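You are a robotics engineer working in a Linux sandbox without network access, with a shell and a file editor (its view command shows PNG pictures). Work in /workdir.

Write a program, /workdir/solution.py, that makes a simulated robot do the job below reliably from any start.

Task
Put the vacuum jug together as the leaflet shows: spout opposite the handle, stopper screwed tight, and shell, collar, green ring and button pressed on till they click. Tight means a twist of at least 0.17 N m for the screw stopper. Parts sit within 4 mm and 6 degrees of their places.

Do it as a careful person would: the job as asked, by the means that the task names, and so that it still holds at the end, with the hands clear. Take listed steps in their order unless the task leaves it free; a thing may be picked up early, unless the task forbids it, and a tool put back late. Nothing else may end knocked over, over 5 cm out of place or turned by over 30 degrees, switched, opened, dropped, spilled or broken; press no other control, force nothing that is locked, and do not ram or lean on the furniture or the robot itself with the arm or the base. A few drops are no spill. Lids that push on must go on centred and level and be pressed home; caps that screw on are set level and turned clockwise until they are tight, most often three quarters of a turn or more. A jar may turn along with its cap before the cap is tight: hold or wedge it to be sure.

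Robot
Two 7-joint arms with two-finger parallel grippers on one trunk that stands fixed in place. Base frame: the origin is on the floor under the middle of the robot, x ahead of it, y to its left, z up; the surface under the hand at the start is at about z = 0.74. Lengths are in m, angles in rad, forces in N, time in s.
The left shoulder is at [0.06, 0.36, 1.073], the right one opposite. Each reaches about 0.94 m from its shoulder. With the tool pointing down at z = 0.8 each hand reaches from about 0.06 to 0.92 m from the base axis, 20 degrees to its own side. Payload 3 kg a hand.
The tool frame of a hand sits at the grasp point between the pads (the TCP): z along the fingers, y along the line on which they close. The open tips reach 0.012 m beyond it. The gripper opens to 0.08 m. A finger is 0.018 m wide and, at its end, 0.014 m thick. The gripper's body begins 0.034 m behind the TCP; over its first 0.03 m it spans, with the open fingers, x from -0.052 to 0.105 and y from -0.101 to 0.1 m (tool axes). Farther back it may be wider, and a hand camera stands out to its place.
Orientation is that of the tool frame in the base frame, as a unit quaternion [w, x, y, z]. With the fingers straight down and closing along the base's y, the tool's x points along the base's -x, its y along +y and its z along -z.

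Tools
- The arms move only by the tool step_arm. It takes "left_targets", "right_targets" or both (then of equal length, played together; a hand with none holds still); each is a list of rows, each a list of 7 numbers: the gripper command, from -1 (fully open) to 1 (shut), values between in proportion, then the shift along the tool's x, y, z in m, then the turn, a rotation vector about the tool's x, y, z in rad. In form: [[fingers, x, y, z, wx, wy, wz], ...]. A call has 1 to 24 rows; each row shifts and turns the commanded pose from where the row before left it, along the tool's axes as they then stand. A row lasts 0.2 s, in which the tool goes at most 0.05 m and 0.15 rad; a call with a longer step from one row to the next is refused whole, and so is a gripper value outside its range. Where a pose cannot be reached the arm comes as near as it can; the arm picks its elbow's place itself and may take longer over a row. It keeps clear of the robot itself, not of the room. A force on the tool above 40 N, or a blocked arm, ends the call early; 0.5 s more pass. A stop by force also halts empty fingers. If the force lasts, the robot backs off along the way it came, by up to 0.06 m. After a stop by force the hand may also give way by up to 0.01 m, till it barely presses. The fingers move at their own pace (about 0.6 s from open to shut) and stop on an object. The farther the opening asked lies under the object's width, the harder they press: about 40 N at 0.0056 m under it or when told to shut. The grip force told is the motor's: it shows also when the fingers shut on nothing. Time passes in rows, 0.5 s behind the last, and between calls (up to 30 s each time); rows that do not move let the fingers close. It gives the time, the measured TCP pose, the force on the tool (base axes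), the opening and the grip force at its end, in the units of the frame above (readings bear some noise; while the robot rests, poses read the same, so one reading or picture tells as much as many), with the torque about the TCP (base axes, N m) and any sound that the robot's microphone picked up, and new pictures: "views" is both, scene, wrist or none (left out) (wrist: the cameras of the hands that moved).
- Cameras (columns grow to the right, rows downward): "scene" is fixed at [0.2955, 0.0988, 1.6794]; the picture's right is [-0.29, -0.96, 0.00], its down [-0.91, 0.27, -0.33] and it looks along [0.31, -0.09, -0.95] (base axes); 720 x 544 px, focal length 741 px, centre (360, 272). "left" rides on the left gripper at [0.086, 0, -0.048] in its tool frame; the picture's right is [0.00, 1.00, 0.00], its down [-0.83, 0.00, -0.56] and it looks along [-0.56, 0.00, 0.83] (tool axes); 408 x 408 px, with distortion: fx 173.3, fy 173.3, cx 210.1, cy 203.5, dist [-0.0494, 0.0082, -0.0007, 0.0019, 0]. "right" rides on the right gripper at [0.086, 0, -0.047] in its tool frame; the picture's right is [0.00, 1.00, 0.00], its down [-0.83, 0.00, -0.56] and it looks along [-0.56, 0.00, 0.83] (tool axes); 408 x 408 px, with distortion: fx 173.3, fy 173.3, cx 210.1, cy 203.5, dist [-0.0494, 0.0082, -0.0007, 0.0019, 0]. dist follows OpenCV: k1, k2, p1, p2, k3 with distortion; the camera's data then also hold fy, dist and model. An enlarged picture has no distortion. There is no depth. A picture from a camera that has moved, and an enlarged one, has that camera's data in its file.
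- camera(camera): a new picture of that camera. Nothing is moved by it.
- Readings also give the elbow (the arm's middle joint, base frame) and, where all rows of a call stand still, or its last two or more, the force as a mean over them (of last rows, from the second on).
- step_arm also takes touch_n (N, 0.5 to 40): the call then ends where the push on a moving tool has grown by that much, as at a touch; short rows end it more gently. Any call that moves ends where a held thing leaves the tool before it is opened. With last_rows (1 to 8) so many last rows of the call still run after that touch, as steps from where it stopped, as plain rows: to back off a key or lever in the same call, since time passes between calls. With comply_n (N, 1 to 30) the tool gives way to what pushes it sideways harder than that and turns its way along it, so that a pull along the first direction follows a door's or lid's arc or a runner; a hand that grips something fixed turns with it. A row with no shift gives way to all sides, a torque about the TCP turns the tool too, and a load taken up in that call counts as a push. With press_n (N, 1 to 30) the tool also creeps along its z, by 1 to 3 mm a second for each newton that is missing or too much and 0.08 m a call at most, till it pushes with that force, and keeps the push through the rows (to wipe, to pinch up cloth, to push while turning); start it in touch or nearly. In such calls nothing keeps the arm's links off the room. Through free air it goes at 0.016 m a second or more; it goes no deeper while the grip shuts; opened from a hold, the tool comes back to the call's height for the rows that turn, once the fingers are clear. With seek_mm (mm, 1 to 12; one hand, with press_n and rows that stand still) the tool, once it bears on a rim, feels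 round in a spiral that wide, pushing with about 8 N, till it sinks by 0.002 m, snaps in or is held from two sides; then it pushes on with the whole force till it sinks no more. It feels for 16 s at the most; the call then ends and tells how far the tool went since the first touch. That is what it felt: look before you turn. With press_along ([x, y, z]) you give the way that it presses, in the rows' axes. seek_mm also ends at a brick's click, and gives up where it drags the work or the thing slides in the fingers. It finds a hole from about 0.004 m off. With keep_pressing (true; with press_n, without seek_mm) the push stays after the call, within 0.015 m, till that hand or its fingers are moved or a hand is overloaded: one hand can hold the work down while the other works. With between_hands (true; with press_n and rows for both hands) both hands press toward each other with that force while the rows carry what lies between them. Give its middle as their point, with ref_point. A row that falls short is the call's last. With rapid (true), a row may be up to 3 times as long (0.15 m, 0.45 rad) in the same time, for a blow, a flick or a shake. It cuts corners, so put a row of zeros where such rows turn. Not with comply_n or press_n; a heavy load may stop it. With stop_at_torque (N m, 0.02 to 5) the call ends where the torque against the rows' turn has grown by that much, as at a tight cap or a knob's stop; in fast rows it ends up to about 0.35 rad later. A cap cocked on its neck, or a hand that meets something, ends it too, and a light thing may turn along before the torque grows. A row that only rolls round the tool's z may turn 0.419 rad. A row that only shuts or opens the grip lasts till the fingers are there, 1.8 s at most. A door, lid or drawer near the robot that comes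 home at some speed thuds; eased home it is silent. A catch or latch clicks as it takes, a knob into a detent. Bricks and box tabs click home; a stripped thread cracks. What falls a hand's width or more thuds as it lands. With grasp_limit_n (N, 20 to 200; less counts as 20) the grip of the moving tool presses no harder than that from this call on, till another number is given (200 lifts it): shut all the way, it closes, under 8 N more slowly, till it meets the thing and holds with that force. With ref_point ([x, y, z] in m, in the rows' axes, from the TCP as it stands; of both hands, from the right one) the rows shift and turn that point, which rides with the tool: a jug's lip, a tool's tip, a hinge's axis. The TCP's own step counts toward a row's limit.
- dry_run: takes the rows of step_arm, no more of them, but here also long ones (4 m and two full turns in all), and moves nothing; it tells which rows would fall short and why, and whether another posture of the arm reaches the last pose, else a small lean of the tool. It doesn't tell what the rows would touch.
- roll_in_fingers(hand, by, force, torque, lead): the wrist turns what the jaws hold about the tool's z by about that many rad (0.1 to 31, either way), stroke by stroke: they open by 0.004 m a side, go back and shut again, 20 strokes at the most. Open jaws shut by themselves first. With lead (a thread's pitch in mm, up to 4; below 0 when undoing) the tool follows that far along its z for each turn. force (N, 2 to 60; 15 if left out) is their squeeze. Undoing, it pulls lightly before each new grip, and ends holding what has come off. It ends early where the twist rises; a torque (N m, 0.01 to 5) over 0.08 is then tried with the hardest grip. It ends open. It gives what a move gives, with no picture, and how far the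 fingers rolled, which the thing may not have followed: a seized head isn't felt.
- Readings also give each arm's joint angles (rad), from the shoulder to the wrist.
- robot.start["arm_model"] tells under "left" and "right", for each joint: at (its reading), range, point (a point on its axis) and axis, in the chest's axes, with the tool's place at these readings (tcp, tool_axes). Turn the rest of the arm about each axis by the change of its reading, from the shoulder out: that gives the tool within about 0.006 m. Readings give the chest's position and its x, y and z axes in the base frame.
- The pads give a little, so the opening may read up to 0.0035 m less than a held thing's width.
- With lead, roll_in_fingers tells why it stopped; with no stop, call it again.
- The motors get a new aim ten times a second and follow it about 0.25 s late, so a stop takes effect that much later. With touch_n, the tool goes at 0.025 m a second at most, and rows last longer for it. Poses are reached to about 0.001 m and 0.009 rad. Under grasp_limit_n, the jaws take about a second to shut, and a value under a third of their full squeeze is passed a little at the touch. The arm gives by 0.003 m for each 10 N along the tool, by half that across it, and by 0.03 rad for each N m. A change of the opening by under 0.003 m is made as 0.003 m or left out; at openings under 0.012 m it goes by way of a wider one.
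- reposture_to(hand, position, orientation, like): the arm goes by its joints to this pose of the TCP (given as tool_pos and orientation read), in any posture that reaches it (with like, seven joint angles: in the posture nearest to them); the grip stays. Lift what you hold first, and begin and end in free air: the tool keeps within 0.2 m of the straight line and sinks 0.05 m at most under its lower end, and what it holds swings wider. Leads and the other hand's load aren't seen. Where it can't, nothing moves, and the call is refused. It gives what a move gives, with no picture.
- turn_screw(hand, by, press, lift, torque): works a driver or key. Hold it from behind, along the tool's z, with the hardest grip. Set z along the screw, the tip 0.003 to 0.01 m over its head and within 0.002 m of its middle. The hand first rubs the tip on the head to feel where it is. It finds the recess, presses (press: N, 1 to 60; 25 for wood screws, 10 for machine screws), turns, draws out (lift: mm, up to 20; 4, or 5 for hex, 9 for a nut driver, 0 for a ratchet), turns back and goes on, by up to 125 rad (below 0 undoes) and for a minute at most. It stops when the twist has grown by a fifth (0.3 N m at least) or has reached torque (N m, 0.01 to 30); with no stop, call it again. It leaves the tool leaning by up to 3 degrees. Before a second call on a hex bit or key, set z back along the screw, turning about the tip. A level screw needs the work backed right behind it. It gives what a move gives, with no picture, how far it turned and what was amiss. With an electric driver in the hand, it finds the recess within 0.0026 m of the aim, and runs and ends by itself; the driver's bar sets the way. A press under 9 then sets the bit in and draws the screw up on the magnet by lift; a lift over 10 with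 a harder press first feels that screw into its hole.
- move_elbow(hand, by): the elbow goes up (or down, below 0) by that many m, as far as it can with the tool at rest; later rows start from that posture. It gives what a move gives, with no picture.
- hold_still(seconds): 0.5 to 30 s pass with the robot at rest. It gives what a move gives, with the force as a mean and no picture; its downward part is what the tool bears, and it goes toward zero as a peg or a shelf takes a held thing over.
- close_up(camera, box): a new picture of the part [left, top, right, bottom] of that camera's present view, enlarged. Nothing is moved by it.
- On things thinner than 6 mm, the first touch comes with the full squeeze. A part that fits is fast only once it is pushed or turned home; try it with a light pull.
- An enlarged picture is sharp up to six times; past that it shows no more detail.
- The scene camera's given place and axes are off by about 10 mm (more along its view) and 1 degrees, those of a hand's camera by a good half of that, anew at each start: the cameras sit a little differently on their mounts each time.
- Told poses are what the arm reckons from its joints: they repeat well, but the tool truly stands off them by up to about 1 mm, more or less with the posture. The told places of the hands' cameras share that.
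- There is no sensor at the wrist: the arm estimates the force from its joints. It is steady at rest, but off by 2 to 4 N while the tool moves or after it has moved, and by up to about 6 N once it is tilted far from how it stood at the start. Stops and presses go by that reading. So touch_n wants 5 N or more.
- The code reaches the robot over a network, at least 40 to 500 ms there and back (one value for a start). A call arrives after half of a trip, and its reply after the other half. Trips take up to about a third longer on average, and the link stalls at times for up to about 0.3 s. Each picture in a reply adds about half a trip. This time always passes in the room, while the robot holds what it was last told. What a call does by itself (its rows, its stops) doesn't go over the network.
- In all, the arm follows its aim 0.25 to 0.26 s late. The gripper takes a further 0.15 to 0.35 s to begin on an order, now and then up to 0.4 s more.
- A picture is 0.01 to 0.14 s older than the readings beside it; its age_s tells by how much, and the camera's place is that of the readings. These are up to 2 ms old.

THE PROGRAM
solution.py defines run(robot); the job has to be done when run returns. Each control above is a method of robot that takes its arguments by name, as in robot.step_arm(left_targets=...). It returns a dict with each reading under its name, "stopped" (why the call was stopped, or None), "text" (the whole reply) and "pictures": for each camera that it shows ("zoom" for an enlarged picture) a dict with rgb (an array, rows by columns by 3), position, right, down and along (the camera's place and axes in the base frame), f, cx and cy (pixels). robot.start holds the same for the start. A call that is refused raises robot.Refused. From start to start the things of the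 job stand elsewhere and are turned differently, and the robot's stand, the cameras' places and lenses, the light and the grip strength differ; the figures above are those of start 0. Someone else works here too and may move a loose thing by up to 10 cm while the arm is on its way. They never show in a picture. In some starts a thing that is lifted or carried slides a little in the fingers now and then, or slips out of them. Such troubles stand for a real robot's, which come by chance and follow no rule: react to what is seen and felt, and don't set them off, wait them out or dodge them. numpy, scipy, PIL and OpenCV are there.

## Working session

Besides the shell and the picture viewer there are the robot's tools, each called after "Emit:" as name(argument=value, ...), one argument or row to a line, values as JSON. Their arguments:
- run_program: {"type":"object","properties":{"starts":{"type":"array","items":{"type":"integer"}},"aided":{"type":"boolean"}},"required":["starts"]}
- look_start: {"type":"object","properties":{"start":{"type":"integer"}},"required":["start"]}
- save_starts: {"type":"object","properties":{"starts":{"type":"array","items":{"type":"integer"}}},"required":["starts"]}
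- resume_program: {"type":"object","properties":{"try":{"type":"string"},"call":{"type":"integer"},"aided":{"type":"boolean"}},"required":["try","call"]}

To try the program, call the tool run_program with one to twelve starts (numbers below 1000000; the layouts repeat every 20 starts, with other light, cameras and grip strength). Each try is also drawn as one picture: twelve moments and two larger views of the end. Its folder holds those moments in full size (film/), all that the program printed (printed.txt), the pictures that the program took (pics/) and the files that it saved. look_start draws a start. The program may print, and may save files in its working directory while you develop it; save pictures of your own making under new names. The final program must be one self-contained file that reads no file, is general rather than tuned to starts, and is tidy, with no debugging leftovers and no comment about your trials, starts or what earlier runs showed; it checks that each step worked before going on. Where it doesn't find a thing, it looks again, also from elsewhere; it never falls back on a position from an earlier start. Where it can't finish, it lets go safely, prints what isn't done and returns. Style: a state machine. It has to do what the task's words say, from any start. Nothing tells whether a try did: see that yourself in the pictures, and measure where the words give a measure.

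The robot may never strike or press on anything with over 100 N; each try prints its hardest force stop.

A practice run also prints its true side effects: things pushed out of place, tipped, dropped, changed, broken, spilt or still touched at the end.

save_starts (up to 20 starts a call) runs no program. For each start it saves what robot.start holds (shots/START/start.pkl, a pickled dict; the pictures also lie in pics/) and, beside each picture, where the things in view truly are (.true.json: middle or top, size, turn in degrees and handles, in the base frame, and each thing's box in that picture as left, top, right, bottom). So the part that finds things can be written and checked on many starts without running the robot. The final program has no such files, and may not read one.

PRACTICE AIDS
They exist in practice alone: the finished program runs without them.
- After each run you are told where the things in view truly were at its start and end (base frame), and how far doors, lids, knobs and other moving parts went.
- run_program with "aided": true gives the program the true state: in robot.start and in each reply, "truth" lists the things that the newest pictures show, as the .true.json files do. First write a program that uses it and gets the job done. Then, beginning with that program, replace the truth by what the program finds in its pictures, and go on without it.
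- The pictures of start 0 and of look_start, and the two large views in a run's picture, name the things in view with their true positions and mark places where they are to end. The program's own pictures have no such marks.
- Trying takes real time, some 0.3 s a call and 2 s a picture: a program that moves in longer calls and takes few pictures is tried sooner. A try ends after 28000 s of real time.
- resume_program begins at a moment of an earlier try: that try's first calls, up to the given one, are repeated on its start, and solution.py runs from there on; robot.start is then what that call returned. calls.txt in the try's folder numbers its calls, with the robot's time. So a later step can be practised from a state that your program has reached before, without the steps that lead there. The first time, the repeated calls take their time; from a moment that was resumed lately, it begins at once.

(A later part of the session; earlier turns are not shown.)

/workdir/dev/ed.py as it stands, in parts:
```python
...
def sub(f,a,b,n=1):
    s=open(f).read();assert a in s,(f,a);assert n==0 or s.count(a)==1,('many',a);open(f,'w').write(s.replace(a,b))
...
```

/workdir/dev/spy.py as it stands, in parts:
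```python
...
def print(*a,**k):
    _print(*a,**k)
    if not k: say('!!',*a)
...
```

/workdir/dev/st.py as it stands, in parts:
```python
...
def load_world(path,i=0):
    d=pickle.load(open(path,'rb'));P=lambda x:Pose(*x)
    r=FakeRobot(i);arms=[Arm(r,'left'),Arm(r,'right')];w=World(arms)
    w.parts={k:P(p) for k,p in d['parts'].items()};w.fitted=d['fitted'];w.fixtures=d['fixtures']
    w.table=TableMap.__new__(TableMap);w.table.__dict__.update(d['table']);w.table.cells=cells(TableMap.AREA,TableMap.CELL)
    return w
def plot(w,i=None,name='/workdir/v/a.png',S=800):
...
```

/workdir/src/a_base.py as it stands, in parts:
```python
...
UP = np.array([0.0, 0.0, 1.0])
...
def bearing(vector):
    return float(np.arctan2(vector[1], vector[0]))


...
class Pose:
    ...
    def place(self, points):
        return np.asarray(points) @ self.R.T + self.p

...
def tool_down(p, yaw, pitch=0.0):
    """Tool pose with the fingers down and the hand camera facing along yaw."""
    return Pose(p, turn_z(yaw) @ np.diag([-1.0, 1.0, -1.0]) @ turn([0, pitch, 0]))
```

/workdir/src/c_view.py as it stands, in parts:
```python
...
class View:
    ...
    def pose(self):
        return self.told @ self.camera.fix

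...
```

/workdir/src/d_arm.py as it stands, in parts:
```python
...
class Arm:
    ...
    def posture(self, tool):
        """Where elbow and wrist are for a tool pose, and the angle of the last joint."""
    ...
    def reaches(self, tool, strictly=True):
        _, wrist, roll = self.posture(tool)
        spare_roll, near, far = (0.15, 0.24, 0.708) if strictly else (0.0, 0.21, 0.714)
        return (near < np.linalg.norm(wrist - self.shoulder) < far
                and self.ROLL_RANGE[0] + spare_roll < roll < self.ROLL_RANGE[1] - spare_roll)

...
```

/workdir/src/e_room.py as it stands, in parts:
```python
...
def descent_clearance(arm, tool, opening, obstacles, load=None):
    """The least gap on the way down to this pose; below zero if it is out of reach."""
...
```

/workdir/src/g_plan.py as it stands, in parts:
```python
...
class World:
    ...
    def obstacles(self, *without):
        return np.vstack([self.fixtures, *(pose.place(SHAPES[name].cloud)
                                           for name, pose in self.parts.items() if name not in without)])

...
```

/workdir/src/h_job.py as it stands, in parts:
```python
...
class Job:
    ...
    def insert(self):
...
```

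```bash
cd /workdir; cat src/g_plan.py
```

```text
# ---------------------------------------------------------------- planning

# The leaflet's steps in their order.
#   onto:    the part of the jug that this one is aimed at
#   seat:    the height of its base in the finished jug
#   rest:    how far above the seat the hand stops before it presses, screws or lets go
#   entry:   how far above the seat it first meets the jug
#   grasp:   the height of the tool's centre over its base while it is held
#   side:    how far beside its axis that is; the seal is taken by its wall, so that it stays round
#   width:   its width there
#   squeeze: the grip's force (N)
#   pusher:  for a part that clicks, the opening at which the fingertips bear on it from above
Step = namedtuple("Step", "onto seat rest entry grasp side width squeeze pusher")
STEPS = {
    "cushion": Step("foot", 0.005, 0.0, 0.006, 0.019, 0.0, 0.0432, 20, None),
    "liner": Step("foot", 0.021, 0.0, 0.013, 0.157, 0.0, 0.044, 40, None),
    "shell": Step("liner", 0.016, 0.001, 0.018, 0.1675, 0.0, 0.052, 200, 0.056),
    "seal": Step("liner", 0.179, 0.0, 0.006, 0.0185, 0.018, 0.0132, 20, None),
    "collar": Step("seal", 0.170, 0.001, 0.023, 0.036, 0.0, 0.06, 200, 0.04),
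    "basket": Step("collar", 0.143, 0.0035, 0.075, 0.086, 0.0, 0.008, 20, None),
    "stopper": Step("collar", 0.198, 0.006, 0.028, 0.034, 0.0, 0.0512, 200, None),
    "ring": Step("stopper", 0.234, 0.001, 0.008, 0.0145, 0.0, 0.047, 200, 0.03),
    "button": Step("stopper", 0.233, 0.001, 0.009, 0.0245, 0.0, 0.028, 200, 0.0),
}
LEANS = (0.0, -0.25, -0.4, -0.5)
TIGHT, SAFE, ROOMY = 0.002, 0.007, 0.016

# One arm takes a part, holds it so (its pose in the tool's frame) and sets it at the target.
Move = namedtuple("Move", "name arm hold target fits gap")


def approach_opening(name, pose):
    return STEPS[name].width + (0.018 if pose.tilt > 1 else 0.009 if STEPS[name].side else 0.012)


def grasps(name, pose, lean):
    """The tool poses at which a part can be gripped. A lying shell is taken by its neck, from the side."""
    if pose.tilt > 1:
        tools = [tool_down(pose.place([0, 0, 0.1545 + 0.009 * np.cos(slant) + 0.012 * np.sin(slant)]),
                           bearing(pose.axis) + (side < 0) * np.pi, side * slant)
                 for slant in (0.8, 0.55, 1.05) for side in (1, -1)]
        return [pose.turned(roll) @ pose.inverse() @ tool for roll in {lean, -lean} for tool in tools]
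    if name == "collar":
        yaws = pose.yaw + np.add.outer([0, -0.35, 0.35, -0.7, 0.7], [np.pi, 0]).ravel()
    elif name == "shell":
        yaws = pose.yaw + np.outer([1.57, 2.0, 1.1, 2.5, 3.0], [1, -1]).ravel()
    else:
        yaws = angles(36)
    point = pose.place(STEPS[name].grasp * UP) + 0.009 * np.sin(abs(lean)) * UP
    sides = {STEPS[name].side, -STEPS[name].side}
    return [tool_down(point, yaw, lean) @ Pose([0, side, 0]) for yaw in yaws for side in sides]


def any_way_round(point):
    return [upright(point, yaw) for yaw in angles(18)]


class World:
    """What stands where, and which move comes next. A part that is held or lost has no pose."""

    def __init__(self, arms):
        self.arms = arms
        self.parts = {}
        self.fitted = ["foot"]
        self.fixtures = np.zeros((0, 3))
        self.table = None
        self.margin = SAFE

    @property
    def to_do(self):
        return [name for name in STEPS if name not in self.fitted]

    def obstacles(self, *without):
        return np.vstack([self.fixtures, *(pose.place(SHAPES[name].cloud)
                                           for name, pose in self.parts.items() if name not in without)])

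    def place_jug(self, point, yaw=None):
        """Notes where the jug's axis is, and perhaps where its spout points."""
        yaw = self.parts.get("shell", Pose()).yaw if yaw is None else yaw
        for name in self.fitted:
            self.parts[name] = upright([point[0], point[1], TABLE_Z + (STEPS[name].seat if name in STEPS else 0)], yaw)

    def spout_yaw(self):
        """Where the spout is to point. The handle is kept away from what is still to be picked up."""
        if "shell" in self.fitted:
            return self.parts["shell"].yaw
        around = cKDTree(self.obstacles("foot", "cushion", "liner", "shell")[:, :2])
        return max(angles(24), key=lambda yaw: around.query((self.parts["foot"].p - 0.1 * heading(yaw))[:2])[0])

    def seats(self, name):
        point = self.parts["foot"].p + STEPS[name].seat * UP
        return [upright(point, self.spout_yaw())] if SHAPES[name].rods else any_way_round(point)

    def spots(self, name):
        """Free places on the table for a part, the best first."""
        shape, jug = SHAPES[name], self.parts["foot"].p
        origin = self.parts[name].place(shape.middle) if name in self.parts else jug
        spots = self.table.cells[::4, ::4][self.table.room[::4, ::4] > shape.radius + 0.05]
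        free = cKDTree(self.obstacles(name)[:, :2]).query(spots[:, :2])[0] - shape.radius
        from_jug, carried = (np.hypot(*(spots - point).T[:2]) for point in (jug, origin))
        merit = np.minimum(free, 0.1) + np.minimum(from_jug - shape.radius, 0.17) - 0.1 * (from_jug + carried)
        spots = spots[np.argsort(-merit)[:np.sum(free > 0.03)]]
        for _ in range(12):
            if len(spots):
                yield spots[0]
                spots = spots[np.hypot(*(spots - spots[0]).T[:2]) > 0.07]

    def placing(self, arm, name, hold, targets, fits, enough):
        """The move that sets a held part at the best of the targets."""
        obstacles = self.obstacles(name, *self.fitted * fits)
        tools = [target @ hold.inverse() for target in targets]
        tool, gap = roomiest(arm, tools, STEPS[name].width + 0.008, obstacles, hold.place(SHAPES[name].cloud), enough)
        return Move(name, arm, hold, tool and tool @ hold, fits, gap)

    def picks(self, name, lean, enough):
        """The ways (arm, hold, gap) to pick a part up, those of the nearer arm first."""
        pose = self.parts[name]
        obstacles = self.obstacles(name, *self.fitted * (apart(pose.p, self.parts["foot"].p) < 0.02))
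        tools = grasps(name, pose, lean)
        for arm in sorted(self.arms, key=lambda arm: apart(arm.shoulder, pose.p)):
            for choice in [[tool] for tool in tools] if SHAPES[name].rods else [tools]:
                tool, gap = roomiest(arm, choice, approach_opening(name, pose), obstacles, None, enough)
                if gap >= self.margin:
                    yield arm, tool.inverse() @ pose, gap

    def transfer(self, name, picks, targets, fits, enough):
        """The roomiest move from one of the picks to one of the targets, or None."""
        best = None
        for arm, hold, gap in picks:
            if best is None or gap > best.gap:
                move = self.placing(arm, name, hold, targets, fits, min(gap, enough))
                if move.gap >= self.margin and (best is None or move.gap > best.gap):
                    best = move._replace(gap=min(gap, move.gap))
            if best and best.gap >= enough:
                break
        return best

    def lifts(self, name):
        """The ways to pick a part up only to set it down again; the hand leans if it must."""
        return next(filter(None, (list(self.picks(name, lean, ROOMY)) for lean in LEANS)), [])

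    def relocations(self, name):
        lifts = self.lifts(name)
        for spot in self.spots(name) if lifts else ():
            move = self.transfer(name, lifts, any_way_round(spot), False, ROOMY)
            if move:
                yield move

    def advance(self, name, enough):
        """The move that fits a part, or that stands it up so that it can be fitted; else None."""
        if self.parts[name].tilt < 1:
            return self.transfer(name, self.picks(name, 0.0, enough), self.seats(name), True, enough)
        moves = itertools.islice(self.relocations(name), 4)
        return next((move for move in moves if self.after(name, move.target).advance(name, self.margin)), None)

    def after(self, name, pose, fitted=False):
        world = copy.copy(self)
        world.parts, world.fitted = {**self.parts, name: pose}, self.fitted + [name] * fitted
        return world

    def hindrances(self):
        """The steps to come that lack room: 1 if the part can at least be moved now, else 2."""
        world, found = self, {}
        for name in self.to_do:
            if not world.advance(name, self.margin):
                found[name] = 1 if self.lifts(name) else 2
            world = world.after(name, world.seats(name)[0], True)
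        return found

    def remedy(self, movable):
        """A move that makes room for the steps to come, or None."""
        hindrances = self.hindrances()
        for hindered in hindrances:
            def distance(name):
                return min(apart(self.parts[name].place(SHAPES[name].middle), self.parts[other].p)
                           + 0.05 * (other == "foot") for other in (hindered, "foot"))

            for name in sorted(movable, key=lambda name: (name != hindered, distance(name)))[:4]:
                for move in itertools.islice(self.relocations(name), 3):
                    if sum(self.after(name, move.target).hindrances().values()) < sum(hindrances.values()):
                        return move
        return None

    def next_move(self):
        for self.margin in (SAFE, TIGHT):
            move = self.advance(self.to_do[0], ROOMY)
            move = self.remedy(self.to_do[1:] if move else self.to_do) or move
            if move:
                return move
        raise Trouble(f"there is no room to get at the {self.to_do[0]}")
```

```bash
cd /workdir; cat src/h_job.py
```

```text
# ---------------------------------------------------------------- the job

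SURVEY_STATIONS = [(0.36, 0.28, -0.05), (0.59, 0.28, 0.3), (0.59, 0.05, 0.3), (0.36, 0.05, -0.05)]
CALIBRATION_STATIONS = [(1.6, 0.086, 0.21), (1.2, 0.22, 0.21), (0.2, 0.0, 0.21), (0.2, 0.086, 0.42), (0.0, 0.2, 0.36),
                        (0.0, 0.28, 0.21), (-1.2, 0.22, 0.21), (-2.9, 0.086, 0.21), (-2.9, 0.0, 0.33)]
SHELL_BORE_Z = 0.151
PLAIN = 0.35
SCREW_PRESS, SCREW_TWIST = 10, 0.26
MOST_TROUBLES, MOST_TIME = 14, 1500


class Job:
    """The state machine. A state is a method that returns the next state.

    survey -> calibrate -> locate -> choose -> pick -> carry -> set_aside -> choose
                                                             -> aim -> insert -> press, screw or release -> inspect -> choose
    Trouble in any state leads to recover.
    """

    def __init__(self, robot):
        self.robot = robot
        self.arms = [Arm(robot, "left"), Arm(robot, "right")]
        self.world = World(self.arms)
        self.views = []
        self.move = None
        self.unchecked = None
        self.jug_lost = False
        self.troubles = 0
        self.clicks_due = 0
        self.twists = []
        self.faults = {}

    def run(self):
        state = self.survey
        while state:
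            try:
                state = state()
            except (Trouble, self.robot.Refused) as trouble:
                print(f"{state.__name__}: {trouble}")
                self.troubles += 1
                state = self.recover if state != self.finish else None
        for name in self.world.to_do:
            print(f"Not done: the {name} is not fitted.")
        if self.unlatched > 0:
            self.faults["click"] = "a joint was not heard to click"
        for fault in self.faults.values():
            print(f"Not sure: {fault}.")
        if not self.world.to_do and not self.faults:
            print("The jug is put together.")

    # ------------------------------------------------------------ moving and measuring

    def travel(self, goal):
        if np.linalg.norm(goal.p - self.arm.pose.p) + np.linalg.norm(goal.R - self.arm.pose.R) > 1e-6:
            self.arm.move(*route(self.arm, goal, self.world.obstacles()))

    def park(self, arm):
        goal = tool_down([0.45, 0.6 * arm.sign, 1.2], 0.5 * arm.sign)
        if apart(arm.pose.p, goal.p) > 0.03:
            self.arm = arm
            self.travel(goal)

    def use(self, arm):
        self.park(self.arms[arm is self.arms[0]])
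        self.arm = arm

    def overhead(self, point, tool):
        """Where the camera looks straight down on a point, with the hand turned as the tool is."""
        yaw = bearing(tool.R[:, 1]) - np.pi / 2
        for back in (0.0, CAMERA_OFFSET / 2, CAMERA_OFFSET):
            found = vantage(self.arm, point, yaw, self.world.obstacles(), back, 0.1)
            if found:
                return found
        return tool.raised(0.15)

    def measure(self, shape, guess, tools, reach, freedom):
        """Looks at a shape from each of the tool poses. Gives its pose, or None if it is not there."""
        self.views = []
        for tool in tools:
            self.travel(tool)
            self.views.append(self.arm.hide_part(self.arm.look_at(shape, guess, max(reach))))
            pose = home_in(self.views, shape, guess, reach)
            pose, _ = fit(self.views, shape, pose, freedom, Pose(pose.place(shape.middle)))
            if min(fit([view], shape, pose, doubt(0.3 * MM, 0.3 * MM))[1] for view in self.views) < PLAIN:
                return None
        return pose

    def measure_yaw(self, name, pose):
        """Looks at the handle or the spout, if need be from high above. Gives the pose turned to match."""
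        arm, shape = self.arm, POINTERS[name]
        turned, quality = turned_to_fit([arm.look_at(shape, pose, 0.015)], shape, pose, 0.3)
        for swing in (0.0, 0.8, -1.6):
            yaw = bearing(arm.pose.R[:, 1]) - np.pi / 2 + swing
            tool = quality < PLAIN and vantage(arm, top(name, pose), yaw, self.world.obstacles(), 0.025, 0.22)
            if tool:
                self.travel(tool)
                turned, quality = turned_to_fit([arm.look_at(CLOSE[name], pose, 0.07)], shape, pose, np.pi)
                turned, quality = turned_to_fit([arm.look_at(shape, turned, 0.015)], shape, turned, 0.1)
        if quality < PLAIN:
            raise Trouble(f"it is not to be seen how the {name} is turned")
        return turned

    def measure_hold(self):
        """Looks how the part sits in the fingers, since it may have slid."""
        arm = self.arm
        if arm.part == "shell" and arm.hold.axis[2] > -0.99:
            return self.measure_swing()
        shape = CLOSE[arm.part]
        view = arm.look_at(SHAPES["collar"] if arm.part == "collar" else shape, arm.part_pose, 4 * MM)
        sideways = arm.part != "cushion"
        tilt = sideways and shape.height < 0.1
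        pose = home_in([view], shape, arm.part_pose, [0, 2 * MM * sideways, 5 * MM], arm.pose.R)
        pose, quality = fit([view], shape, pose, [0, MM * sideways, MM, 0.01 * tilt, 0.02 * tilt, 0],
                            Pose(pose.place(shape.middle), arm.pose.R))
        if quality < PLAIN and sideways:
            raise Trouble(f"the {arm.part} does not sit right in the fingers")
        if arm.part == "collar":
            pose, _ = turned_to_fit([view], SHAPES["collar"], pose, 0.06)
        arm.hold = arm.pose.inverse() @ pose
        if arm.part == "shell":
            self.measure_skirt()

    def measure_skirt(self):
        """Finds from its lower end how the upright shell hangs."""
        arm = self.arm
        view = arm.look_at(SKIRT, arm.part_pose, 8 * MM)
        pose = arm.part_pose
        neck = Pose(pose.place(SHAPES["shell"].height * UP))
        skirt, _ = fit([view], SKIRT, home_in([view], SKIRT, pose, [8 * MM, 8 * MM, 0]), doubt(MM, 0))
        pose = neck @ Pose(R=turn_between(pose.axis, neck.p - skirt.p)) @ neck.inverse() @ pose
        pose, quality = fit([view], SKIRT, pose, doubt(0, 0, 0.005), neck)
        if quality < PLAIN:
            raise Trouble("the shell does not hang straight")
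        arm.hold, self.views = arm.pose.inverse() @ pose, [view]

    def measure_swing(self):
        """Finds how far the shell, held at a slant, has swung toward plumb between the pads."""
        arm, shape, hinge = self.arm, SHAPES["shell"], Pose([0, 0, 0.005])
        view = arm.look_at(shape, arm.part_pose, 0.05)
        axis, up = arm.hold.axis, arm.pose.R[2]
        plumb = wrap(np.arctan2(up[0], up[2]) - np.arctan2(axis[0], axis[2]))
        poses = [arm.pose @ hinge @ Pose(R=turn([0, swing, 0])) @ hinge.inverse() @ arm.hold
                 for swing in np.arange(min(plumb, 0) - 0.15, max(plumb, 0) + 0.15, 0.03)]
        pose, _ = best_match([view], shape, poses, grid(MM, [4 * MM, 2 * MM, 4 * MM]) @ arm.pose.R.T, MM, 8)
        pose, quality = fit([view], shape, pose, [2 * MM, MM, 2 * MM, 0.03, 0.03, 0.02], arm.pose)
        if quality < PLAIN:
            raise Trouble("the shell does not sit right in the fingers")
        arm.hold = arm.pose.inverse() @ pose

    def line_up(self, goal):
        """Brings the held part to the goal, coming at it anew until the arm lands true."""
        arm = self.arm
        pilot = SHELL_BORE_Z * UP * (arm.part == "shell")
        for attempt in range(8):
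            tool = goal @ arm.hold.inverse()
            aside = Pose(tool.p + 3 * MM * unit(np.cross(tool.p - arm.shoulder, UP)) + 4 * MM * UP, tool.R)
            arm.move(aside, tool.raised(4 * MM), tool, step=0.02)
            self.measure_hold()
            pose, slack = arm.part_pose, 1 + 0.2 * attempt
            lean = np.linalg.norm(pose.axis - goal.axis) * SHAPES[arm.part].height
            if apart(pose.place(pilot), goal.place(pilot)) < 0.3 * MM * slack and lean < MM * slack:
                return

    @property
    def unlatched(self):
        """How many joints have still to click, by what was heard."""
        return self.clicks_due + sum(arm.heard["pop"] - arm.heard["snap"] for arm in self.arms)

    def push_home(self, most):
        """Pushes down by small steps until all has clicked or the force has grown by most; then eases off."""
        arm, idle = self.arm, self.arm.push
        for _ in range(14):
            if self.unlatched <= 0 or arm.push - idle > most:
                break
            arm.play([arm.row(1.3 * MM * arm.press_way)])
        arm.play([arm.row(-arm.GIVE * max(arm.push - idle, 0) * arm.press_way)])

    def let_go(self):
        arm, name = self.arm, self.move.name
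        arm.part = None
        arm.grip(STEPS[name].width + (0.007 if arm.pose.tilt > 3 else 0.018))
        arm.move(arm.pose @ Pose([0, 0, -0.045]), step=0.02)

    # ------------------------------------------------------------ states: finding things

    def survey(self):
        """Takes pictures of the whole table, from other angles each time."""
        yaw = (0.0, 0.4, -0.4)[self.troubles % 3]
        self.views = []
        for arm in sorted(self.arms, key=lambda arm: arm is not self.arm):
            self.use(arm)
            arm.set_fingers(arm.WIDEST)
            for x, y, pitch in SURVEY_STATIONS:
                self.travel(tool_down([x, y * arm.sign - 0.01, 1.1], yaw, pitch))
                self.views.append(arm.look_around())
        return self.locate if all(arm.camera.calibrated for arm in self.arms) else self.calibrate

    def calibrate(self):
        """Looks at the foot from many sides to learn how each camera sits on its hand."""
        self.world.fixtures = find_leaflet(self.views).place(LEAFLET.cloud)
        foot, shape = find_part(self.views, "foot", self.world.fixtures, step=8 * MM), SHAPES["foot"]
        if foot is None:
            raise Trouble("the foot is not to be seen")
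        for arm in sorted(self.arms, key=lambda arm: arm is not self.arm):
            if arm.camera.calibrated:
                continue
            self.use(arm)
            views, mounts = [], []
            for roll, back, height in CALIBRATION_STATIONS:
                yaw = bearing(foot.p - arm.shoulder) + arm.sign * roll
                tool = vantage(arm, foot.place(shape.height * UP), yaw, self.world.fixtures, back, height)
                if tool:
                    self.travel(tool)
                    views.append(arm.look_at(shape, foot, 0.02))
                    mounts.append(arm.pose.inverse() @ views[-1].told)
            foot, agreeing = calibrate(arm.camera, views, foot) if views else (foot, 0)
            if agreeing < max(3, 0.7 * len(views)):
                arm.camera.fix = Pose()
                raise Trouble("the views of the foot do not agree")
            arm.camera.mount = Pose(np.mean([mount.p for mount in mounts], 0),
                                    Rotation.from_matrix([mount.R for mount in mounts]).mean().as_matrix())
            arm.camera.calibrated = True
        self.world.place_jug(foot.p)
        return self.locate

    def find_jug(self, taken):
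        """Looks in the views for the jug round its last place."""
        world = self.world
        name = [name for name in ("foot", "liner", "shell") if name in world.fitted][-1]
        last = world.parts[name].p
        pose = find_part(self.views, name, taken, last[:2] + [[-0.15], [0.15]], base=last[2] - TABLE_Z)
        if pose is None:
            raise Trouble("the jug is not to be seen")
        world.place_jug(pose.p, pose.yaw)
        self.jug_lost = False

    def locate(self):
        """Finds the leaflet, the loose parts and the free table in the survey's pictures."""
        world, views = self.world, self.views
        leaflet = find_leaflet(views)
        known = [leaflet.place(LEAFLET.cloud)]
        if self.jug_lost:
            self.find_jug(known[0])
        for view in views:
            view.hide(leaflet.place(LEAFLET.hull))
        parts = {}
        for name in world.fitted + [name for name in SEARCH_ORDER if name in world.to_do and name != self.unchecked]:
            pose = world.parts[name] if name in world.fitted else find_part(views, name, np.vstack([*known, world.fixtures]))
            if pose is None:
                raise Trouble(f"the {name} is not to be seen")
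            parts[name] = pose
            known.append(pose.place(SHAPES[name].cloud))
            for view in views:
                view.hide(pose.place(SHAPES[name].hull))
        if world.table is None:
            world.table = TableMap(views, parts.values(), np.vstack(known))
        world.parts, world.fixtures = parts, np.vstack([known[0], world.table.foreign])
        return self.choose

    def seek_jug(self):
        """With a part in the hand, looks from high up for where the jug has gone."""
        arm, world = self.arm, self.world
        jug = world.parts["foot"].p
        height = max(top(name, world.parts[name])[2] for name in world.fitted) - TABLE_Z + 0.16 + SHAPES[arm.part].height
        self.views = []
        for swing, back in ((0.9, 0.0), (0.3, 0.2), (0.0, -0.08), (-0.9, 0.1), (-1.8, 0.0)):
            yaw = bearing(jug - arm.shoulder) + arm.sign * swing + 0.3 * (self.troubles % 2)
            tool = vantage(arm, jug, yaw, world.obstacles(), back, max(height, 0.3))
            if tool:
                self.travel(arm.pose.at_height(max(arm.pose.p[2], tool.p[2])))
                self.travel(tool)
                self.views.append(arm.hide_part(arm.look_around()))
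        self.find_jug(world.obstacles(*world.fitted))
        return self.carry

    # ------------------------------------------------------------ states: moving a part

    def choose(self):
        if self.unchecked:
            return self.inspect
        if not self.world.to_do or self.arm.time > MOST_TIME:
            return self.finish
        self.move = self.world.next_move()
        return self.pick

    def pick(self):
        world, (name, arm, hold) = self.world, self.move[:3]
        self.use(arm)
        pose, step = world.parts[name], STEPS[name]
        tool, opening = pose @ hold.inverse(), approach_opening(name, pose)
        arm.set_fingers(opening)
        if pose.tilt > 1:
            seen = self.measure(SHAPES[name], pose, [tool.raised(0.14), tool.raised(0.07)],
                                [0.008, 0.008, 0], doubt(2 * MM, 0, 0, 0.03))
        else:
            seen = self.measure(CLOSE[name], pose, [self.overhead(top(name, pose), tool), tool.raised(0.045)],
                                [0.008, 0.008, 0.002], doubt(MM, MM))
        if seen is None:
            raise Trouble(f"the {name} is no longer where it was")
        if name == "collar":
            seen = self.measure_yaw(name, seen)
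        tool = seen.at_height(pose.p[2]) @ hold.inverse()
        arm.move(tool.raised(0.035), step=0.02)
        if arm.descend(arm.pose.p[2] - tool.p[2], 0.005) > 3 * MM:
            raise Trouble(f"something is in the way over the {name}")
        arm.grip(0, grasp_limit_n=step.squeeze)
        if not (arm.gripping and -0.008 < arm.opening - step.width < 0.002):
            raise Trouble(f"the fingers have missed the {name}")
        arm.part, arm.hold = name, arm.pose.inverse() @ seen
        arm.hold.p[1] += hold.place(CLOSE[name].middle)[1] - arm.hold.place(CLOSE[name].middle)[1]
        del world.parts[name]
        arm.move(arm.pose.raised(0.16 if pose.tilt > 1 else 0.03), step=0.012)
        self.measure_hold()
        return self.carry

    def carry(self):
        """Decides, by how the part really sits in the hand, how it is to be set down."""
        arm, world, name = self.arm, self.world, self.arm.part
        if self.move.fits:
            move = world.placing(arm, name, arm.hold, world.seats(name), True, ROOMY)
            if move.target:
                self.move = move
                return self.aim
        for spot in itertools.chain([] if self.move.fits else [self.move.target.p], world.spots(name)):
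            move = world.placing(arm, name, arm.hold, [self.move.target.at_height(TABLE_Z)] * (spot is self.move.target.p), False, ROOMY)
            if move.gap < SAFE:
                move = world.placing(arm, name, arm.hold, any_way_round(spot), False, ROOMY)
            if move.gap >= TIGHT:
                self.move = move
                return self.set_aside
        raise Trouble(f"there is no place for the {name}")

    def set_aside(self):
        arm, name, target = self.arm, self.move.name, self.move.target
        for _ in range(3):
            self.travel(target.raised(0.03) @ arm.hold.inverse())
            self.measure_hold()
            if arm.part_pose.tilt < 0.03:
                break
        arm.move(target.raised(0.012) @ arm.hold.inverse(), step=0.01)
        arm.descend(arm.part_pose.p[2] - TABLE_Z + 3 * MM, 1.5 * MM)
        pose = arm.part_pose
        if pose.p[2] > TABLE_Z + 5 * MM:
            self.move = self.move._replace(target=upright(list(self.world.spots(name))[self.troubles % 3]))
            raise Trouble(f"something is in the way under the {name}")
        self.world.parts[name] = upright(pose.p, pose.yaw).at_height(TABLE_Z)
        self.let_go()
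        return self.choose

    # ------------------------------------------------------------ states: fitting a part

    def aim(self):
        """Measures, with the hand that holds the part, where the jug stands."""
        arm, world, name, target = self.arm, self.world, self.move.name, self.move.target
        step = STEPS[name]
        tool, onto = target @ arm.hold.inverse(), world.parts[step.onto]
        tools = [self.overhead(top(step.onto, onto), tool)] + [tool.raised(step.entry + 0.02)] * (name != "shell")
        seen = self.measure(FITTED[step.onto], onto, tools, [0.006, 0.006, 0.002], doubt(MM, MM))
        if seen is None:
            self.jug_lost = True
            raise Trouble("the jug is no longer where it was")
        world.place_jug(seen.p)
        self.move = self.move._replace(target=Pose(seen.at_height(target.p[2]).p, target.R))
        return self.sleeve if name == "shell" else self.insert

    def sleeve(self):
        """Lowers the shell over the liner, and aims its neck at the liner's and its skirt at the foot."""
        arm, target, foot = self.arm, self.move.target, self.world.parts["foot"]
        self.travel(target.raised(0.182) @ arm.hold.inverse())
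        self.measure_hold()
        arm.move(target.raised(0.175) @ arm.hold.inverse())
        if arm.descend(0.13, 0.005) > 3 * MM:
            raise Trouble("the shell does not go over the liner")
        self.measure_hold()
        self.views[0].hide(arm.part_pose.place(SHAPES["shell"].hull))
        shape = SHAPES["foot"]
        seen, quality = fit(self.views, shape, home_in(self.views, shape, foot, [3 * MM, 3 * MM, 0]), doubt(MM, 0))
        if quality >= PLAIN:
            base = seen.at_height(target.p[2]).p
            leaning = turn_between(UP, target.place(SHELL_BORE_Z * UP) - base)
            self.move = self.move._replace(target=Pose(base, leaning @ target.R))
        return self.insert

    def insert(self):
        arm, name, target = self.arm, self.move.name, self.move.target
        step = STEPS[name]
        self.clicks_due = len([name for name in self.world.fitted + [name] if name in STEPS and STEPS[name].pusher is not None])
        self.line_up(target.raised(step.entry + 3 * MM))
        for feel in (False, True):
            if feel:
                arm.play([arm.row()] * 2, press_n=8, seek_mm=3)
            arm.descend(arm.pose.p[2] - (target.p[2] + step.grasp + step.rest - 2 * MM), 1.5 * MM)
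            if arm.part_pose.p[2] - target.p[2] < step.rest + 3 * MM:
                arm.part, self.unchecked = None, name
                return self.screw if name == "stopper" else self.release if step.pusher is None else self.press
        raise Trouble(f"the {name} does not go in")

    def press(self):
        """Presses the part on till it clicks: in the grip, and if that slips, with the fingertips."""
        arm, name = self.arm, self.move.name
        self.push_home(28)
        if self.unlatched > 0:
            self.let_go()
            arm.grip(STEPS[name].pusher)
            arm.descend(0.06, 1.5 * MM)
            self.push_home(33)
            arm.move(arm.pose.raised(0.04), step=0.02)
        return self.release if arm.gripping else self.inspect

    def screw(self):
        """Turns the stopper clockwise till it is tight. Pressing on it keeps the jug from turning along."""
        arm, seat, twists = self.arm, self.move.target, self.twists
        self.faults["stopper"] = "the stopper was not felt to be tight"
        for regrip in range(6):
            if regrip or arm.roll_left(1) < 1 or not arm.gripping:
                self.grip_anew(seat.raised(0.037))
            if self.unlatched > 0:
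                self.push_home(26)
            pressing = self.unlatched
            for stroke in range(int(arm.roll_left(1) / 0.36) + 1):
                rows = [arm.row(spin=[0, 0, 0.12])] * 3 if stroke else [arm.row()] * 5
                arm.play(rows, press_n=SCREW_PRESS, press_along=arm.press_way.tolist(), keep_pressing=True)
                if arm.pose.p[2] < seat.p[2] + 0.0315 or not arm.gripping or self.unlatched > pressing:
                    break
                twists += [arm.twist] * bool(stroke)
                if len(twists) > 8 and np.mean(twists[-3:]) - np.median(twists[:-3]) > SCREW_TWIST:
                    del self.faults["stopper"]
                    break
            arm.play([arm.row(-arm.GIVE * SCREW_PRESS * arm.press_way)])
            if "stopper" not in self.faults:
                break
        return self.release

    def grip_anew(self, grasp):
        """Opens the fingers, winds the wrist back and takes the stopper again."""
        arm = self.arm
        arm.grip(0.066)
        start, back = tool_down(grasp.p, bearing(arm.pose.R[:, 1]) - np.pi / 2), max(arm.roll_left(-1), 0)
        arm.move(*(start.turned(-by) for by in np.linspace(0, back, 20)))
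        arm.settle(start.turned(-back))
        arm.grip(0, grasp_limit_n=200)
        if abs(arm.opening - STEPS["stopper"].width) > 2.5 * MM:
            raise Trouble("the fingers have missed the stopper")

    def release(self):
        self.let_go()
        return self.inspect

    def inspect(self):
        """Checks from two sides that the part sits level and at its height."""
        world, name = self.world, self.unchecked
        seat, tool = self.move.target, self.move.target @ self.move.hold.inverse()
        yaw = bearing(self.arm.pose.R[:, 1]) - np.pi / 2
        world.parts[name] = seat = upright(seat.p, seat.yaw)
        tools = [tool_down(tool.p + 0.045 * UP, yaw), self.overhead(top(name, seat), tool_down(tool.p, yaw))]
        seen = self.measure(FITTED[name], seat.raised(3 * MM), tools, [0.004, 0.004, 0.007], doubt(MM, MM, 0.03))
        if seen is None:
            del world.parts[name]
            self.unchecked = None
            raise Trouble(f"the {name} is not to be seen in the jug")
        if seen.p[2] - seat.p[2] > 2.5 * MM or seen.tilt > 0.07:
            world.parts[name] = upright(seen.p, seat.yaw)
            self.unchecked = None
            self.troubles += 1
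            return self.choose
        if name in ("shell", "collar", "stopper"):
            shell = self.measure_yaw("shell", Pose(seen.at_height(world.parts["shell"].p[2]).p, world.parts["shell"].R))
            if name == "collar" and abs(wrap(self.measure_yaw(name, upright(seen.p, seat.yaw)).yaw - shell.yaw)) > 0.1:
                self.faults["spout"] = "the spout does not seem to be opposite the handle"
            world.parts["shell"] = shell
        world.fitted.append(name)
        world.place_jug(seen.p if name in ("shell", "collar", "stopper") else world.parts["foot"].p)
        self.unchecked = None
        return self.choose

    # ------------------------------------------------------------ states: when something has gone wrong

    def recover(self):
        """Gets the hand clear, and takes the job up again where that can be done."""
        arm = self.arm
        if self.troubles > MOST_TROUBLES or arm.time > MOST_TIME:
            return self.finish
        arm.play([arm.row()] * 3)
        if not arm.part:
            arm.grip(min(arm.opening + 0.008, arm.WIDEST))
        if arm.pose.p[2] < 1.0 + 0.1 * (arm.part == "shell"):
            arm.move(arm.pose.raised(0.2 if arm.part == "shell" else 0.1), step=0.02)
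        if arm.part:
            return self.seek_jug if self.jug_lost else self.carry
        return self.inspect if self.unchecked else self.survey

    def finish(self):
        if self.arm.part:
            self.move = self.move._replace(fits=False, target=upright(next(self.world.spots(self.arm.part))))
            self.carry()()
        for arm in sorted(self.arms, key=lambda arm: arm is not self.arm):
            self.park(arm)


def run(robot):
    Job(robot).run()
```

```bash
cd /workdir; cat dev/spy.py dev/load.py dev/x1.py dev/t16.py dev/x10.py dev/st.py dev/mk.py dev/ed.py dev/sum.py; ls dev
```

```text
# ---------------------------------------------------------------- dev spy
import pickle, time as _time, traceback
np.set_printoptions(suppress=True, precision=2, linewidth=200)
_out=open('log.txt','w')
def say(*a): print(*a,file=_out,flush=True)
def mm(v): return (np.asarray(v)*1e3).round(1)
class Spy:
    def __init__(s,robot): s.robot=robot;s.start=robot.start;s.n=0;s.Refused=robot.Refused;s.t=0;s.pic=None
    def __getattr__(s,k):
        def call(**a):
            s.n+=1;o=getattr(s.robot,k)(**a);s.t=o.get('t',s.t)
            if o.get('pictures'): s.pic=list(o['pictures'].values())[0]
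            odd=[l[:230] for l in o['text'].split('\n') if not l.startswith(('left_','right_','left ','right ','chest','t:','stops so far'))]
            if k not in('close_up','camera') and odd:
                h='left' if 'left_targets' in a else 'right';say('      #',s.n,'touch' if 'changed by as much' in odd[0] and len(odd)==1 else [x.replace('; the commanded pose is now the measured one','') for x in odd],'z%.1f F%.1f w%.1f'%(o[h+'_tool_pos'][2]*1e3-740,o[h+'_force'][2],o[h+'_grip_width']*1e3))
            return o
        return call
_views=[];_q=[]
_view=Arm.view
def view(s,picture):
    v=_view(s,picture);v.idx=len(_views)
    _views.append(dict(pic={k:(cv2.imencode('.jpg',x,[1,97,cv2.IMWRITE_JPEG_SAMPLING_FACTOR,cv2.IMWRITE_JPEG_SAMPLING_FACTOR_444])[1] if k=='rgb' else x) for k,x in picture.items()},hand=s.side,opening=s.opening,call=s.robot.n,
        fix=(s.camera.fix.p,s.camera.fix.R),mount=(s.camera.mount.p,s.camera.mount.R),held=s.part and (s.part,s.hold.p.copy(),s.hold.R)))
    return v
Arm.view=view
_look=Arm.look_at
def look_at(s,shape,pose,margin):
    v=_look(s,shape,pose,margin);_views[-1].update(name=[k for k,x in SHAPES.items() if x.outline is shape.outline][0],zone=shape.zone,pose=(pose.p,pose.R));return v
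Arm.look_at=look_at
_fit=fit
def fit(*a,**k):
    r=_fit(*a,**k);_q.append(r[1]);return r
def wrapm(cls,name,before=None,after=None):
    f=getattr(cls,name)
    def g(s,*a,**k):
        del _q[:];b=before and before(s,*a,**k);r=f(s,*a,**k)
        if after: after(s,b,r,*a,**k)
        return r
    g.__name__=name;setattr(cls,name,g)
def qs(n=4): return 'q '+' '.join('%.2f'%x for x in _q[-n:])+' v%d'%(len(_views)-1)
wrapm(Job,'measure',None,lambda s,b,r,sh,g,*a:say('   measure',_views[-1]['name'],r and '%s z%.1f tilt %.3f'%(mm(r.p-g.p),r.p[2]*1e3-740,r.tilt),qs(5)))
wrapm(Job,'measure_yaw',None,lambda s,b,r,n,g,*a:say('   yaw',n,'%.1f d%.1f'%(np.degrees(r.yaw),np.degrees(wrap(r.yaw-g.yaw))),qs(2)))
wrapm(Job,'measure_hold',lambda s:s.arm.hold,lambda s,b,r:say('   hold',mm(s.arm.hold.place(CLOSE[s.arm.part].middle)-b.place(CLOSE[s.arm.part].middle)),mm(turn_of(s.arm.hold.R@b.R.T)),'w%.1f'%(s.arm.opening*1e3),qs(3)))
wrapm(Job,'line_up',None,lambda s,b,r,g:say('   lined',mm(s.arm.part_pose.p-g.p),mm(s.arm.part_pose.axis-g.axis)[:2]))
_play=Arm.play
def play(s,rows,**o):
    _play(s,rows,**o)
    if o.get('keep_pressing'): _out.write(' %.2f/%.1f/%.0f'%(s.twist,s.pose.p[2]*1e3-740,s.push))
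Arm.play=play
wrapm(Job,'grip_anew',None,lambda s,b,r,g:say('   regrip w%.1f'%(s.arm.opening*1e3),mm(s.arm.pose.p-g.p)))
wrapm(Job,'push_home',lambda s,m:(s.robot.n,s.arm.pose.p[2]),lambda s,b,r,m:say('   push',s.robot.n-b[0],'dz',mm(s.arm.pose.p[2]-b[1]),s.unlatched,'F%.1f'%s.arm.push))
_desc=Arm.descend
def descend(s,d,st):
    r=_desc(s,d,st);say('   descend',mm(d),'short',mm(r),'F%.1f'%s.push);return r
Arm.descend=descend
_cal=calibrate
def calibrate(cam,views,foot):
    r=_cal(cam,views,foot);say('   cal',mm(cam.fix.p),mm(turn_of(cam.fix.R)),mm(r[0].p),r[1],'of',len(views),qs(len(views)));return r
def pk(x): return (x.p,x.R)
def dump(s):
    w=s.world;m=s.move
    pickle.dump(dict(n=s.robot.n,parts={k:pk(p) for k,p in w.parts.items()},fitted=w.fitted,fixtures=w.fixtures,table=w.table and {k:v for k,v in w.table.__dict__.items() if k!='cells'},arm=s.arms.index(s.arm),
      move=m and (m.name,s.arms.index(m.arm),pk(m.hold),pk(m.target),m.fits,m.gap),unchecked=s.unchecked,
      arms=[(pk(a.camera.fix),pk(a.camera.mount),a.fingers,a.bias,a.part,pk(a.hold)) for a in s.arms]),open('state_%03d.pkl'%s.robot.n,'wb'))
def enter(name):
    def f(s):
        m=s.move
        say('%s c%d t%.0f'%(name,s.robot.n,s.robot.t),*([m.name,m.arm.side,'fits' if m.fits else m.target.p[:2],'gap %d'%(m.gap*1e3),'lean %.2f'%np.arccos(min(1,-m.hold.axis[2]))] if name in('pick','aim','set_aside') else []))
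        if name in('choose','aim'): dump(s)
    return f
for _n in 'survey calibrate locate seek_jug choose pick carry set_aside aim sleeve insert press screw release inspect recover finish'.split():
    wrapm(Job,_n,enter(_n),(lambda s,b,r:say('   ',' '.join('%s%s'%(k[:4],mm(p.place(SHAPES[k].middle)[:2]).round().astype(int)) for k,p in s.world.parts.items()))) if _n=='locate' else None)
_print=print
def print(*a,**k):
    _print(*a,**k)
    if not k: say('!!',*a)
def run(robot):
    r=Spy(robot)
    try: Job(r).run()
    finally:
        _print('calls',r.n,'t %.0f'%r.t);pickle.dump(_views,open('views.pkl','wb'))

# ---------------------------------------------------------------- dev loader
def load_job(r,path):
    d=pickle.load(open(path,'rb'));P=lambda x:Pose(*x)
    st=r.start
    if not st.get('pictures') or set(st['pictures'])<{'left','right'} or 'left' not in st['pictures'] or 'right' not in st['pictures']:
        pics={k:r.camera(camera=k)['pictures'][k] for k in('left','right')}
        o=r.hold_still(seconds=.5);o['pictures']=pics;r.start=o
    j=Job(r);w=j.world
    w.parts={k:P(p) for k,p in d['parts'].items()};w.fitted=d['fitted'];w.fixtures=d['fixtures']
    w.table=TableMap.__new__(TableMap);w.table.__dict__.update(d['table']);w.table.cells=cells(TableMap.AREA,TableMap.CELL)
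    for a,(fix,mount,f,bias,part,hold) in zip(j.arms,d['arms']):
        a.camera.fix,a.camera.mount,a.camera.calibrated,a.fingers,a.bias,a.part,a.hold=P(fix),P(mount),True,f,bias,part,P(hold);a.read(r.start)
    j.arm=j.arms[d['arm']];m=d['move']
    j.move=m and Move(m[0],j.arms[m[1]],P(m[2]),P(m[3]),m[4],m[5]);j.unchecked=d['unchecked']
    for k,v in d.get('extra',{}).items(): setattr(j,k,v)
    return j
def run(robot):
    r=Spy(robot);j=load_job(r,'/workdir/runs/033_start63/state_114.pkl')
    def tr():
        o=robot.camera(camera='scene')
        print('    ',' '.join('%s %s y%.0f t%.0f'%(t['name'].split()[-1],t['centre'],t['yaw'],t['tilt']) for t in (o['truth'].values() if isinstance(o['truth'],dict) else o['truth']) if t['name'].split()[-1] in('shell',)))
    arm=j.arms[0];j.use(arm);pose=j.world.parts['shell'];mid=pose.place(.075*UP)
    tools=[tool_down(mid+.047*UP,bearing(pose.axis)+k*np.pi) for k in (0,1)];print([(arm.reaches(t),arm.posture(t)[2]) for t in tools])
    tool=max(tools,key=lambda t:arm.reaches(t));arm.set_fingers(.08);tr()
    j.travel(tool.raised(.04));print(arm.descend(.05,.003),arm.push)
    def drag(dx,dy,a,**k):
        g=Pose(arm.pose.p+[dx,dy,0],turn_z(a)@arm.pose.R);s=arm.pose
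        rows=arm.rows([Pose(s.p+(g.p-s.p)*u,turn_z(a*u)@s.R) for u in np.linspace(0,1,13)[1:]],.02);arm.play(rows,**k);print('drag',mm(arm.pose.p-g.p),arm.push,arm.twist,arm.opening,arm.stopped);tr()
    drag(.05,0,-.8,press_n=8);drag(-.05,0,.8,press_n=8)
    arm.move(arm.pose.raised(.02));arm.descend(.03,.003)
    arm.grip(0,grasp_limit_n=20);print(arm.opening,arm.push,arm.gripping);tr()
    drag(.05,0,-.8);drag(-.05,0,.8)
    arm.move(arm.pose.raised(.005),step=.002);print(arm.opening,arm.push,arm.gripping);tr()
    arm.grip(.08);arm.move(arm.pose.raised(.05));tr()
from harness import *
class FT:
    def __init__(s,P):
        s.cells=cells(TableMap.AREA,.005);ys=max(p.place(SHAPES[k].middle)[1] for k,p in P.items())+.04;xs=min(p.place(SHAPES[k].middle)[0] for k,p in P.items())-.06
        s.room=np.minimum(s.cells[...,:2]-[xs,-.8],np.array([1.05,ys])-s.cells[...,:2]).min(-1)
def world(i):
    r=FakeRobot(i);arms=[Arm(r,'left'),Arm(r,'right')];th=true_things(i)
    W=World(arms);W.parts={NAMES[t['name']]:true_pose(NAMES[t['name']],t) for t in th if t['name'] in NAMES};W.fixtures=true_fixtures(th);W.table=FT(W.parts)
    return W
if __name__=='__main__':
  for i in range(int(sys.argv[1]),20,2):
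    W=world(i);out=[];t0=time.time();tm=0
    try:
        while W.to_do and len(out)<20:
            t1=time.time();m=W.next_move();tm=max(tm,time.time()-t1)
            out.append('%s%s%s%d'%(m.name[:4] if m.fits else m.name[:4].upper(),'' if m.fits else str(m.target.p[:2].round(2))+'/'*int(m.hold.axis[2]>-.99),m.arm.side[0].upper(),m.gap*1e3)+'!'*(W.margin<SAFE))
            W=W.after(m.name,m.target,m.fits)
    except Trouble as e: out.append(str(e))
    print(i,' '.join(out),'%.0fs max %.0f'%(time.time()-t0,tm),flush=True)
import sys;sys.path.insert(0,'/workdir/dev')
from lv import *
def survey(d):
    V=pickle.load(open(d+'/views.pkl','rb'));S=pickle.load(open(sorted(glob.glob(d+'/state_*.pkl'))[0],'rb'))
    vs=[]
    for e in V[:8]:
        a=S['arms'][e['hand']=='right'];vs.append(getview({**e,'fix':a[0],'mount':a[1]}))
    parts={k:Pose(*p) for k,p in S['parts'].items()};leaf=find_leaflet(vs);known=[leaf.place(LEAFLET.cloud)]
    for v in vs:
        v.hide(leaf.place(LEAFLET.hull))
        for k,p in parts.items(): v.hide(p.place(SHAPES[k].hull))
    return vs,parts,np.vstack(known+[p.place(SHAPES[k].cloud) for k,p in parts.items()])
if __name__=='__main__':
  ims=[]
  for d in sorted(glob.glob('/workdir/runs/033_start*')):
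    n=int(d[-2:]);vs,parts,known=survey(d);T=TableMap(vs,parts.values(),known)
    H=[t['centre'] for t in true_things(n) if 'holder' in t['name']]
    among=np.vstack([line(a.p,b.p,.01) for a,b in itertools.combinations(parts.values(),2)]);among[:,2]=TABLE_Z
    plain=[T.like_table(v,among) for v in vs];row=[]
    for h in (.05,.085,.13):
        bare,seen=T.votes(vs,plain,h);im=np.dstack([(bare==0)*(seen>=2)*255,(bare==1)*120+(bare==0)*(seen>=2)*255,seen*20]).astype(np.uint8)
        im=cv2.resize(im,None,fx=3,fy=3,interpolation=cv2.INTER_NEAREST);px=lambda p:(int((p[1]+.85)*600),int((p[0]-.1)*600))
        if H:
            for dx in (-.086,-.028,.03,.088): L=.16*np.sqrt(max(0,1-((h-.092)/.077)**2));cv2.rectangle(im,px([H[0][0]+dx-.009,H[0][1]-L]),px([H[0][0]+dx+.009,H[0][1]+L]),(0,0,255),1)
        if h==.085:
            for p in T.foreign: cv2.circle(im,px(p),1,(0,200,0),-1)
        row.append(im[220:500,110:430])
    ims.append(np.vstack(row[1:]))
    print(n,H and ('dx %.0f dy %.0f'%((H[0][0]-.095-T.foreign[:,0].min())*1e3,(T.foreign[:,1].max()-H[0][1]-.16)*1e3)),len(T.foreign))
  cv2.imwrite('/workdir/v/a.png',np.vstack([np.hstack(ims[:5]),np.hstack(ims[5:])]))
from harness import *
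import pickle
def load_world(path,i=0):
    d=pickle.load(open(path,'rb'));P=lambda x:Pose(*x)
    r=FakeRobot(i);arms=[Arm(r,'left'),Arm(r,'right')];w=World(arms)
    w.parts={k:P(p) for k,p in d['parts'].items()};w.fitted=d['fitted'];w.fixtures=d['fixtures']
    w.table=TableMap.__new__(TableMap);w.table.__dict__.update(d['table']);w.table.cells=cells(TableMap.AREA,TableMap.CELL)
    return w
def plot(w,i=None,name='/workdir/v/a.png',S=800):
    im=np.full((int(1.45*S),int(1.0*S),3),255,np.uint8);px=lambda p:(int((p[0]-.1)*S),int((.6-p[1])*S))
    for c,r in zip(w.table.cells.reshape(-1,3)[::1],w.table.room.ravel()):
        if r<=0: cv2.circle(im,px(c),2,(225,225,225),-1)
    for p in w.fixtures: cv2.circle(im,px(p),2,(0,0,255),-1)
    for k,p in w.parts.items():
        for q in p.place(SHAPES[k].cloud): cv2.circle(im,px(q),1,(0,0,0),-1)
    if i is not None:
        for p in true_fixtures(true_things(i)): cv2.circle(im,px(p),1,(0,160,0),-1)
    cv2.imwrite(name,cv2.rotate(im,cv2.ROTATE_90_COUNTERCLOCKWISE))
import sys,glob,os
src='\n'.join(open(f).read().rstrip('\n')+'\n' for f in sorted(glob.glob('/workdir/src/[a-z]_*.py')) if os.path.basename(f)[0]<=sys.argv[1])
open('/workdir/solution.py','w').write(src+''.join('\n'+open(f).read() for f in sys.argv[2:]))
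B,C,D,Ee,F,G,H=['/workdir/src/%s.py'%n for n in 'b_shapes c_view d_arm e_room f_find g_plan h_job'.split()]
A='/workdir/src/a_base.py';S='/workdir/dev/spy.py'
def sub(f,a,b,n=1):
    s=open(f).read();assert a in s,(f,a);assert n==0 or s.count(a)==1,('many',a);open(f,'w').write(s.replace(a,b))
def between(f,a,b,new):
    s=open(f).read();i=s.index(a);j=s.index(b,i+1);open(f,'w').write(s[:i]+new+s[j:])
# summary of runs: sum.py 033
import sys,glob,re
for d in sorted(glob.glob(f'/workdir/runs/{sys.argv[1]}_start*')):
    L=open(d+'/log.txt').read().split('\n')
    ev=[];state=''
    for l in L:
        if re.match(r'[a-z_]+ c\d+',l): state=l;
        if re.match(r'(pick|aim) ',l): part=l.split()[3]
        if 'since the first touch' in l: ev.append('seek:'+part)
        if re.search('pop|thud|crack|leant|blocked|force on the tool was|above',l): ev.append(state.split()[0]+':'+re.sub(r'.*# ','',l)[:110])
        if l.startswith('!!') and 'put together' not in l: ev.append(state.split()[1]+l[2:90])
    moves=[l.split()[3][:4]+l.split()[4][0].upper()+('' if 'fits' in l else '~') for l in L if l.startswith('pick ')]
    print(d.split('/')[-1],state,' '.join(moves));[print('      ',e) for e in ev[:int(sys.argv[2]) if len(sys.argv)>2 else 8]]
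ed.py
exp1.py
harness.py
load.py
lv.py
m008.npy
mk.py
o0.txt
o1.txt
r1.py
r2.py
r3.py
r4.py
r5.py
sheet.py
show.py
spy.py
st.py
sum.py
survey_prog.py
t1.py
t10.py
t11.py
t12.py
t13.py
t14.py
t15.py
t16.py
t17.py
t2.py
t3.py
t4.py
t5.py
t6.py
t7.py
t8.py
t9.py
vis0.py
x1.py
x10.py
x11.py
x12.py
x13.py
x2.py
x3.py
x4.py
x5.py
x6.py
x7.py
x8.py
x9.py
xlib.py
```

```bash
cd /workdir; cat > /tmp/e.py <<'E'
import sys;sys.path.insert(0,'dev')
from ed import *
sub('dev/x1.py',"tools=[tool_down(mid+.047*UP,bearing(pose.axis)+k*np.pi) for k in (0,1)]","tools=[tool_down(pose.place(z*UP)+.047*UP,bearing(pose.axis)+k*np.pi,l) for l in (0,.15,-.15,.3,-.3) for z in (.06,.04) for k in (0,1)]")
E
python3 /tmp/e.py; python3 - <<'E'
import sys;sys.path.insert(0,'/workdir/dev')
from st import *
w=load_world('/workdir/runs/033_start63/state_114.pkl',3);pose=w.parts['shell'];print(pose.p,pose.axis)
for arm in w.arms:
  for l in (0,.15,-.15,.3,-.3):
    for z in (.075,.06,.04):
      for k in (0,1):
        t=tool_down(pose.place(z*UP)+.047*UP,bearing(pose.axis)+k*np.pi,l)
        if arm.reaches(t): print(arm.side,l,z,k,arm.posture(t)[2].round(2),round(descent_clearance(arm,t,.08,w.obstacles('shell')),3))
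plot(w,3)
E
```

```text
[0.411 0.307 0.792] [-0.774  0.633  0.   ]
left 0.15 0.06 1 -0.49 0.03
left 0.15 0.04 1 -0.46 0.03
left 0.3 0.075 1 -0.42 0.03
left 0.3 0.06 1 -0.4 0.03
left 0.3 0.04 1 -0.38 0.03
right 0 0.075 0 -1.28 0.03
right 0 0.075 1 1.87 0.03
right 0 0.06 0 -1.29 0.03
right 0 0.06 1 1.85 0.03
right 0 0.04 0 -1.32 0.03
right 0 0.04 1 1.82 0.03
right 0.15 0.075 0 -1.2 0.03
right 0.15 0.075 1 1.78 0.03
right 0.15 0.06 0 -1.22 0.03
right 0.15 0.06 1 1.76 0.03
right 0.15 0.04 0 -1.24 0.03
right 0.15 0.04 1 1.73 0.03
right -0.15 0.075 0 -1.37 0.03
right -0.15 0.06 0 -1.39 0.03
right -0.15 0.06 1 1.92 0.03
right -0.15 0.04 0 -1.41 0.03
right -0.15 0.04 1 1.9 0.03
right 0.3 0.075 0 -1.16 -1.0
right 0.3 0.075 1 1.67 0.03
right 0.3 0.06 0 -1.17 0.03
right 0.3 0.06 1 1.65 0.03
right 0.3 0.04 0 -1.18 0.03
right 0.3 0.04 1 1.62 0.03
right -0.3 0.075 0 -1.47 0.03
right -0.3 0.06 0 -1.49 0.03
right -0.3 0.04 0 -1.52 0.028
```

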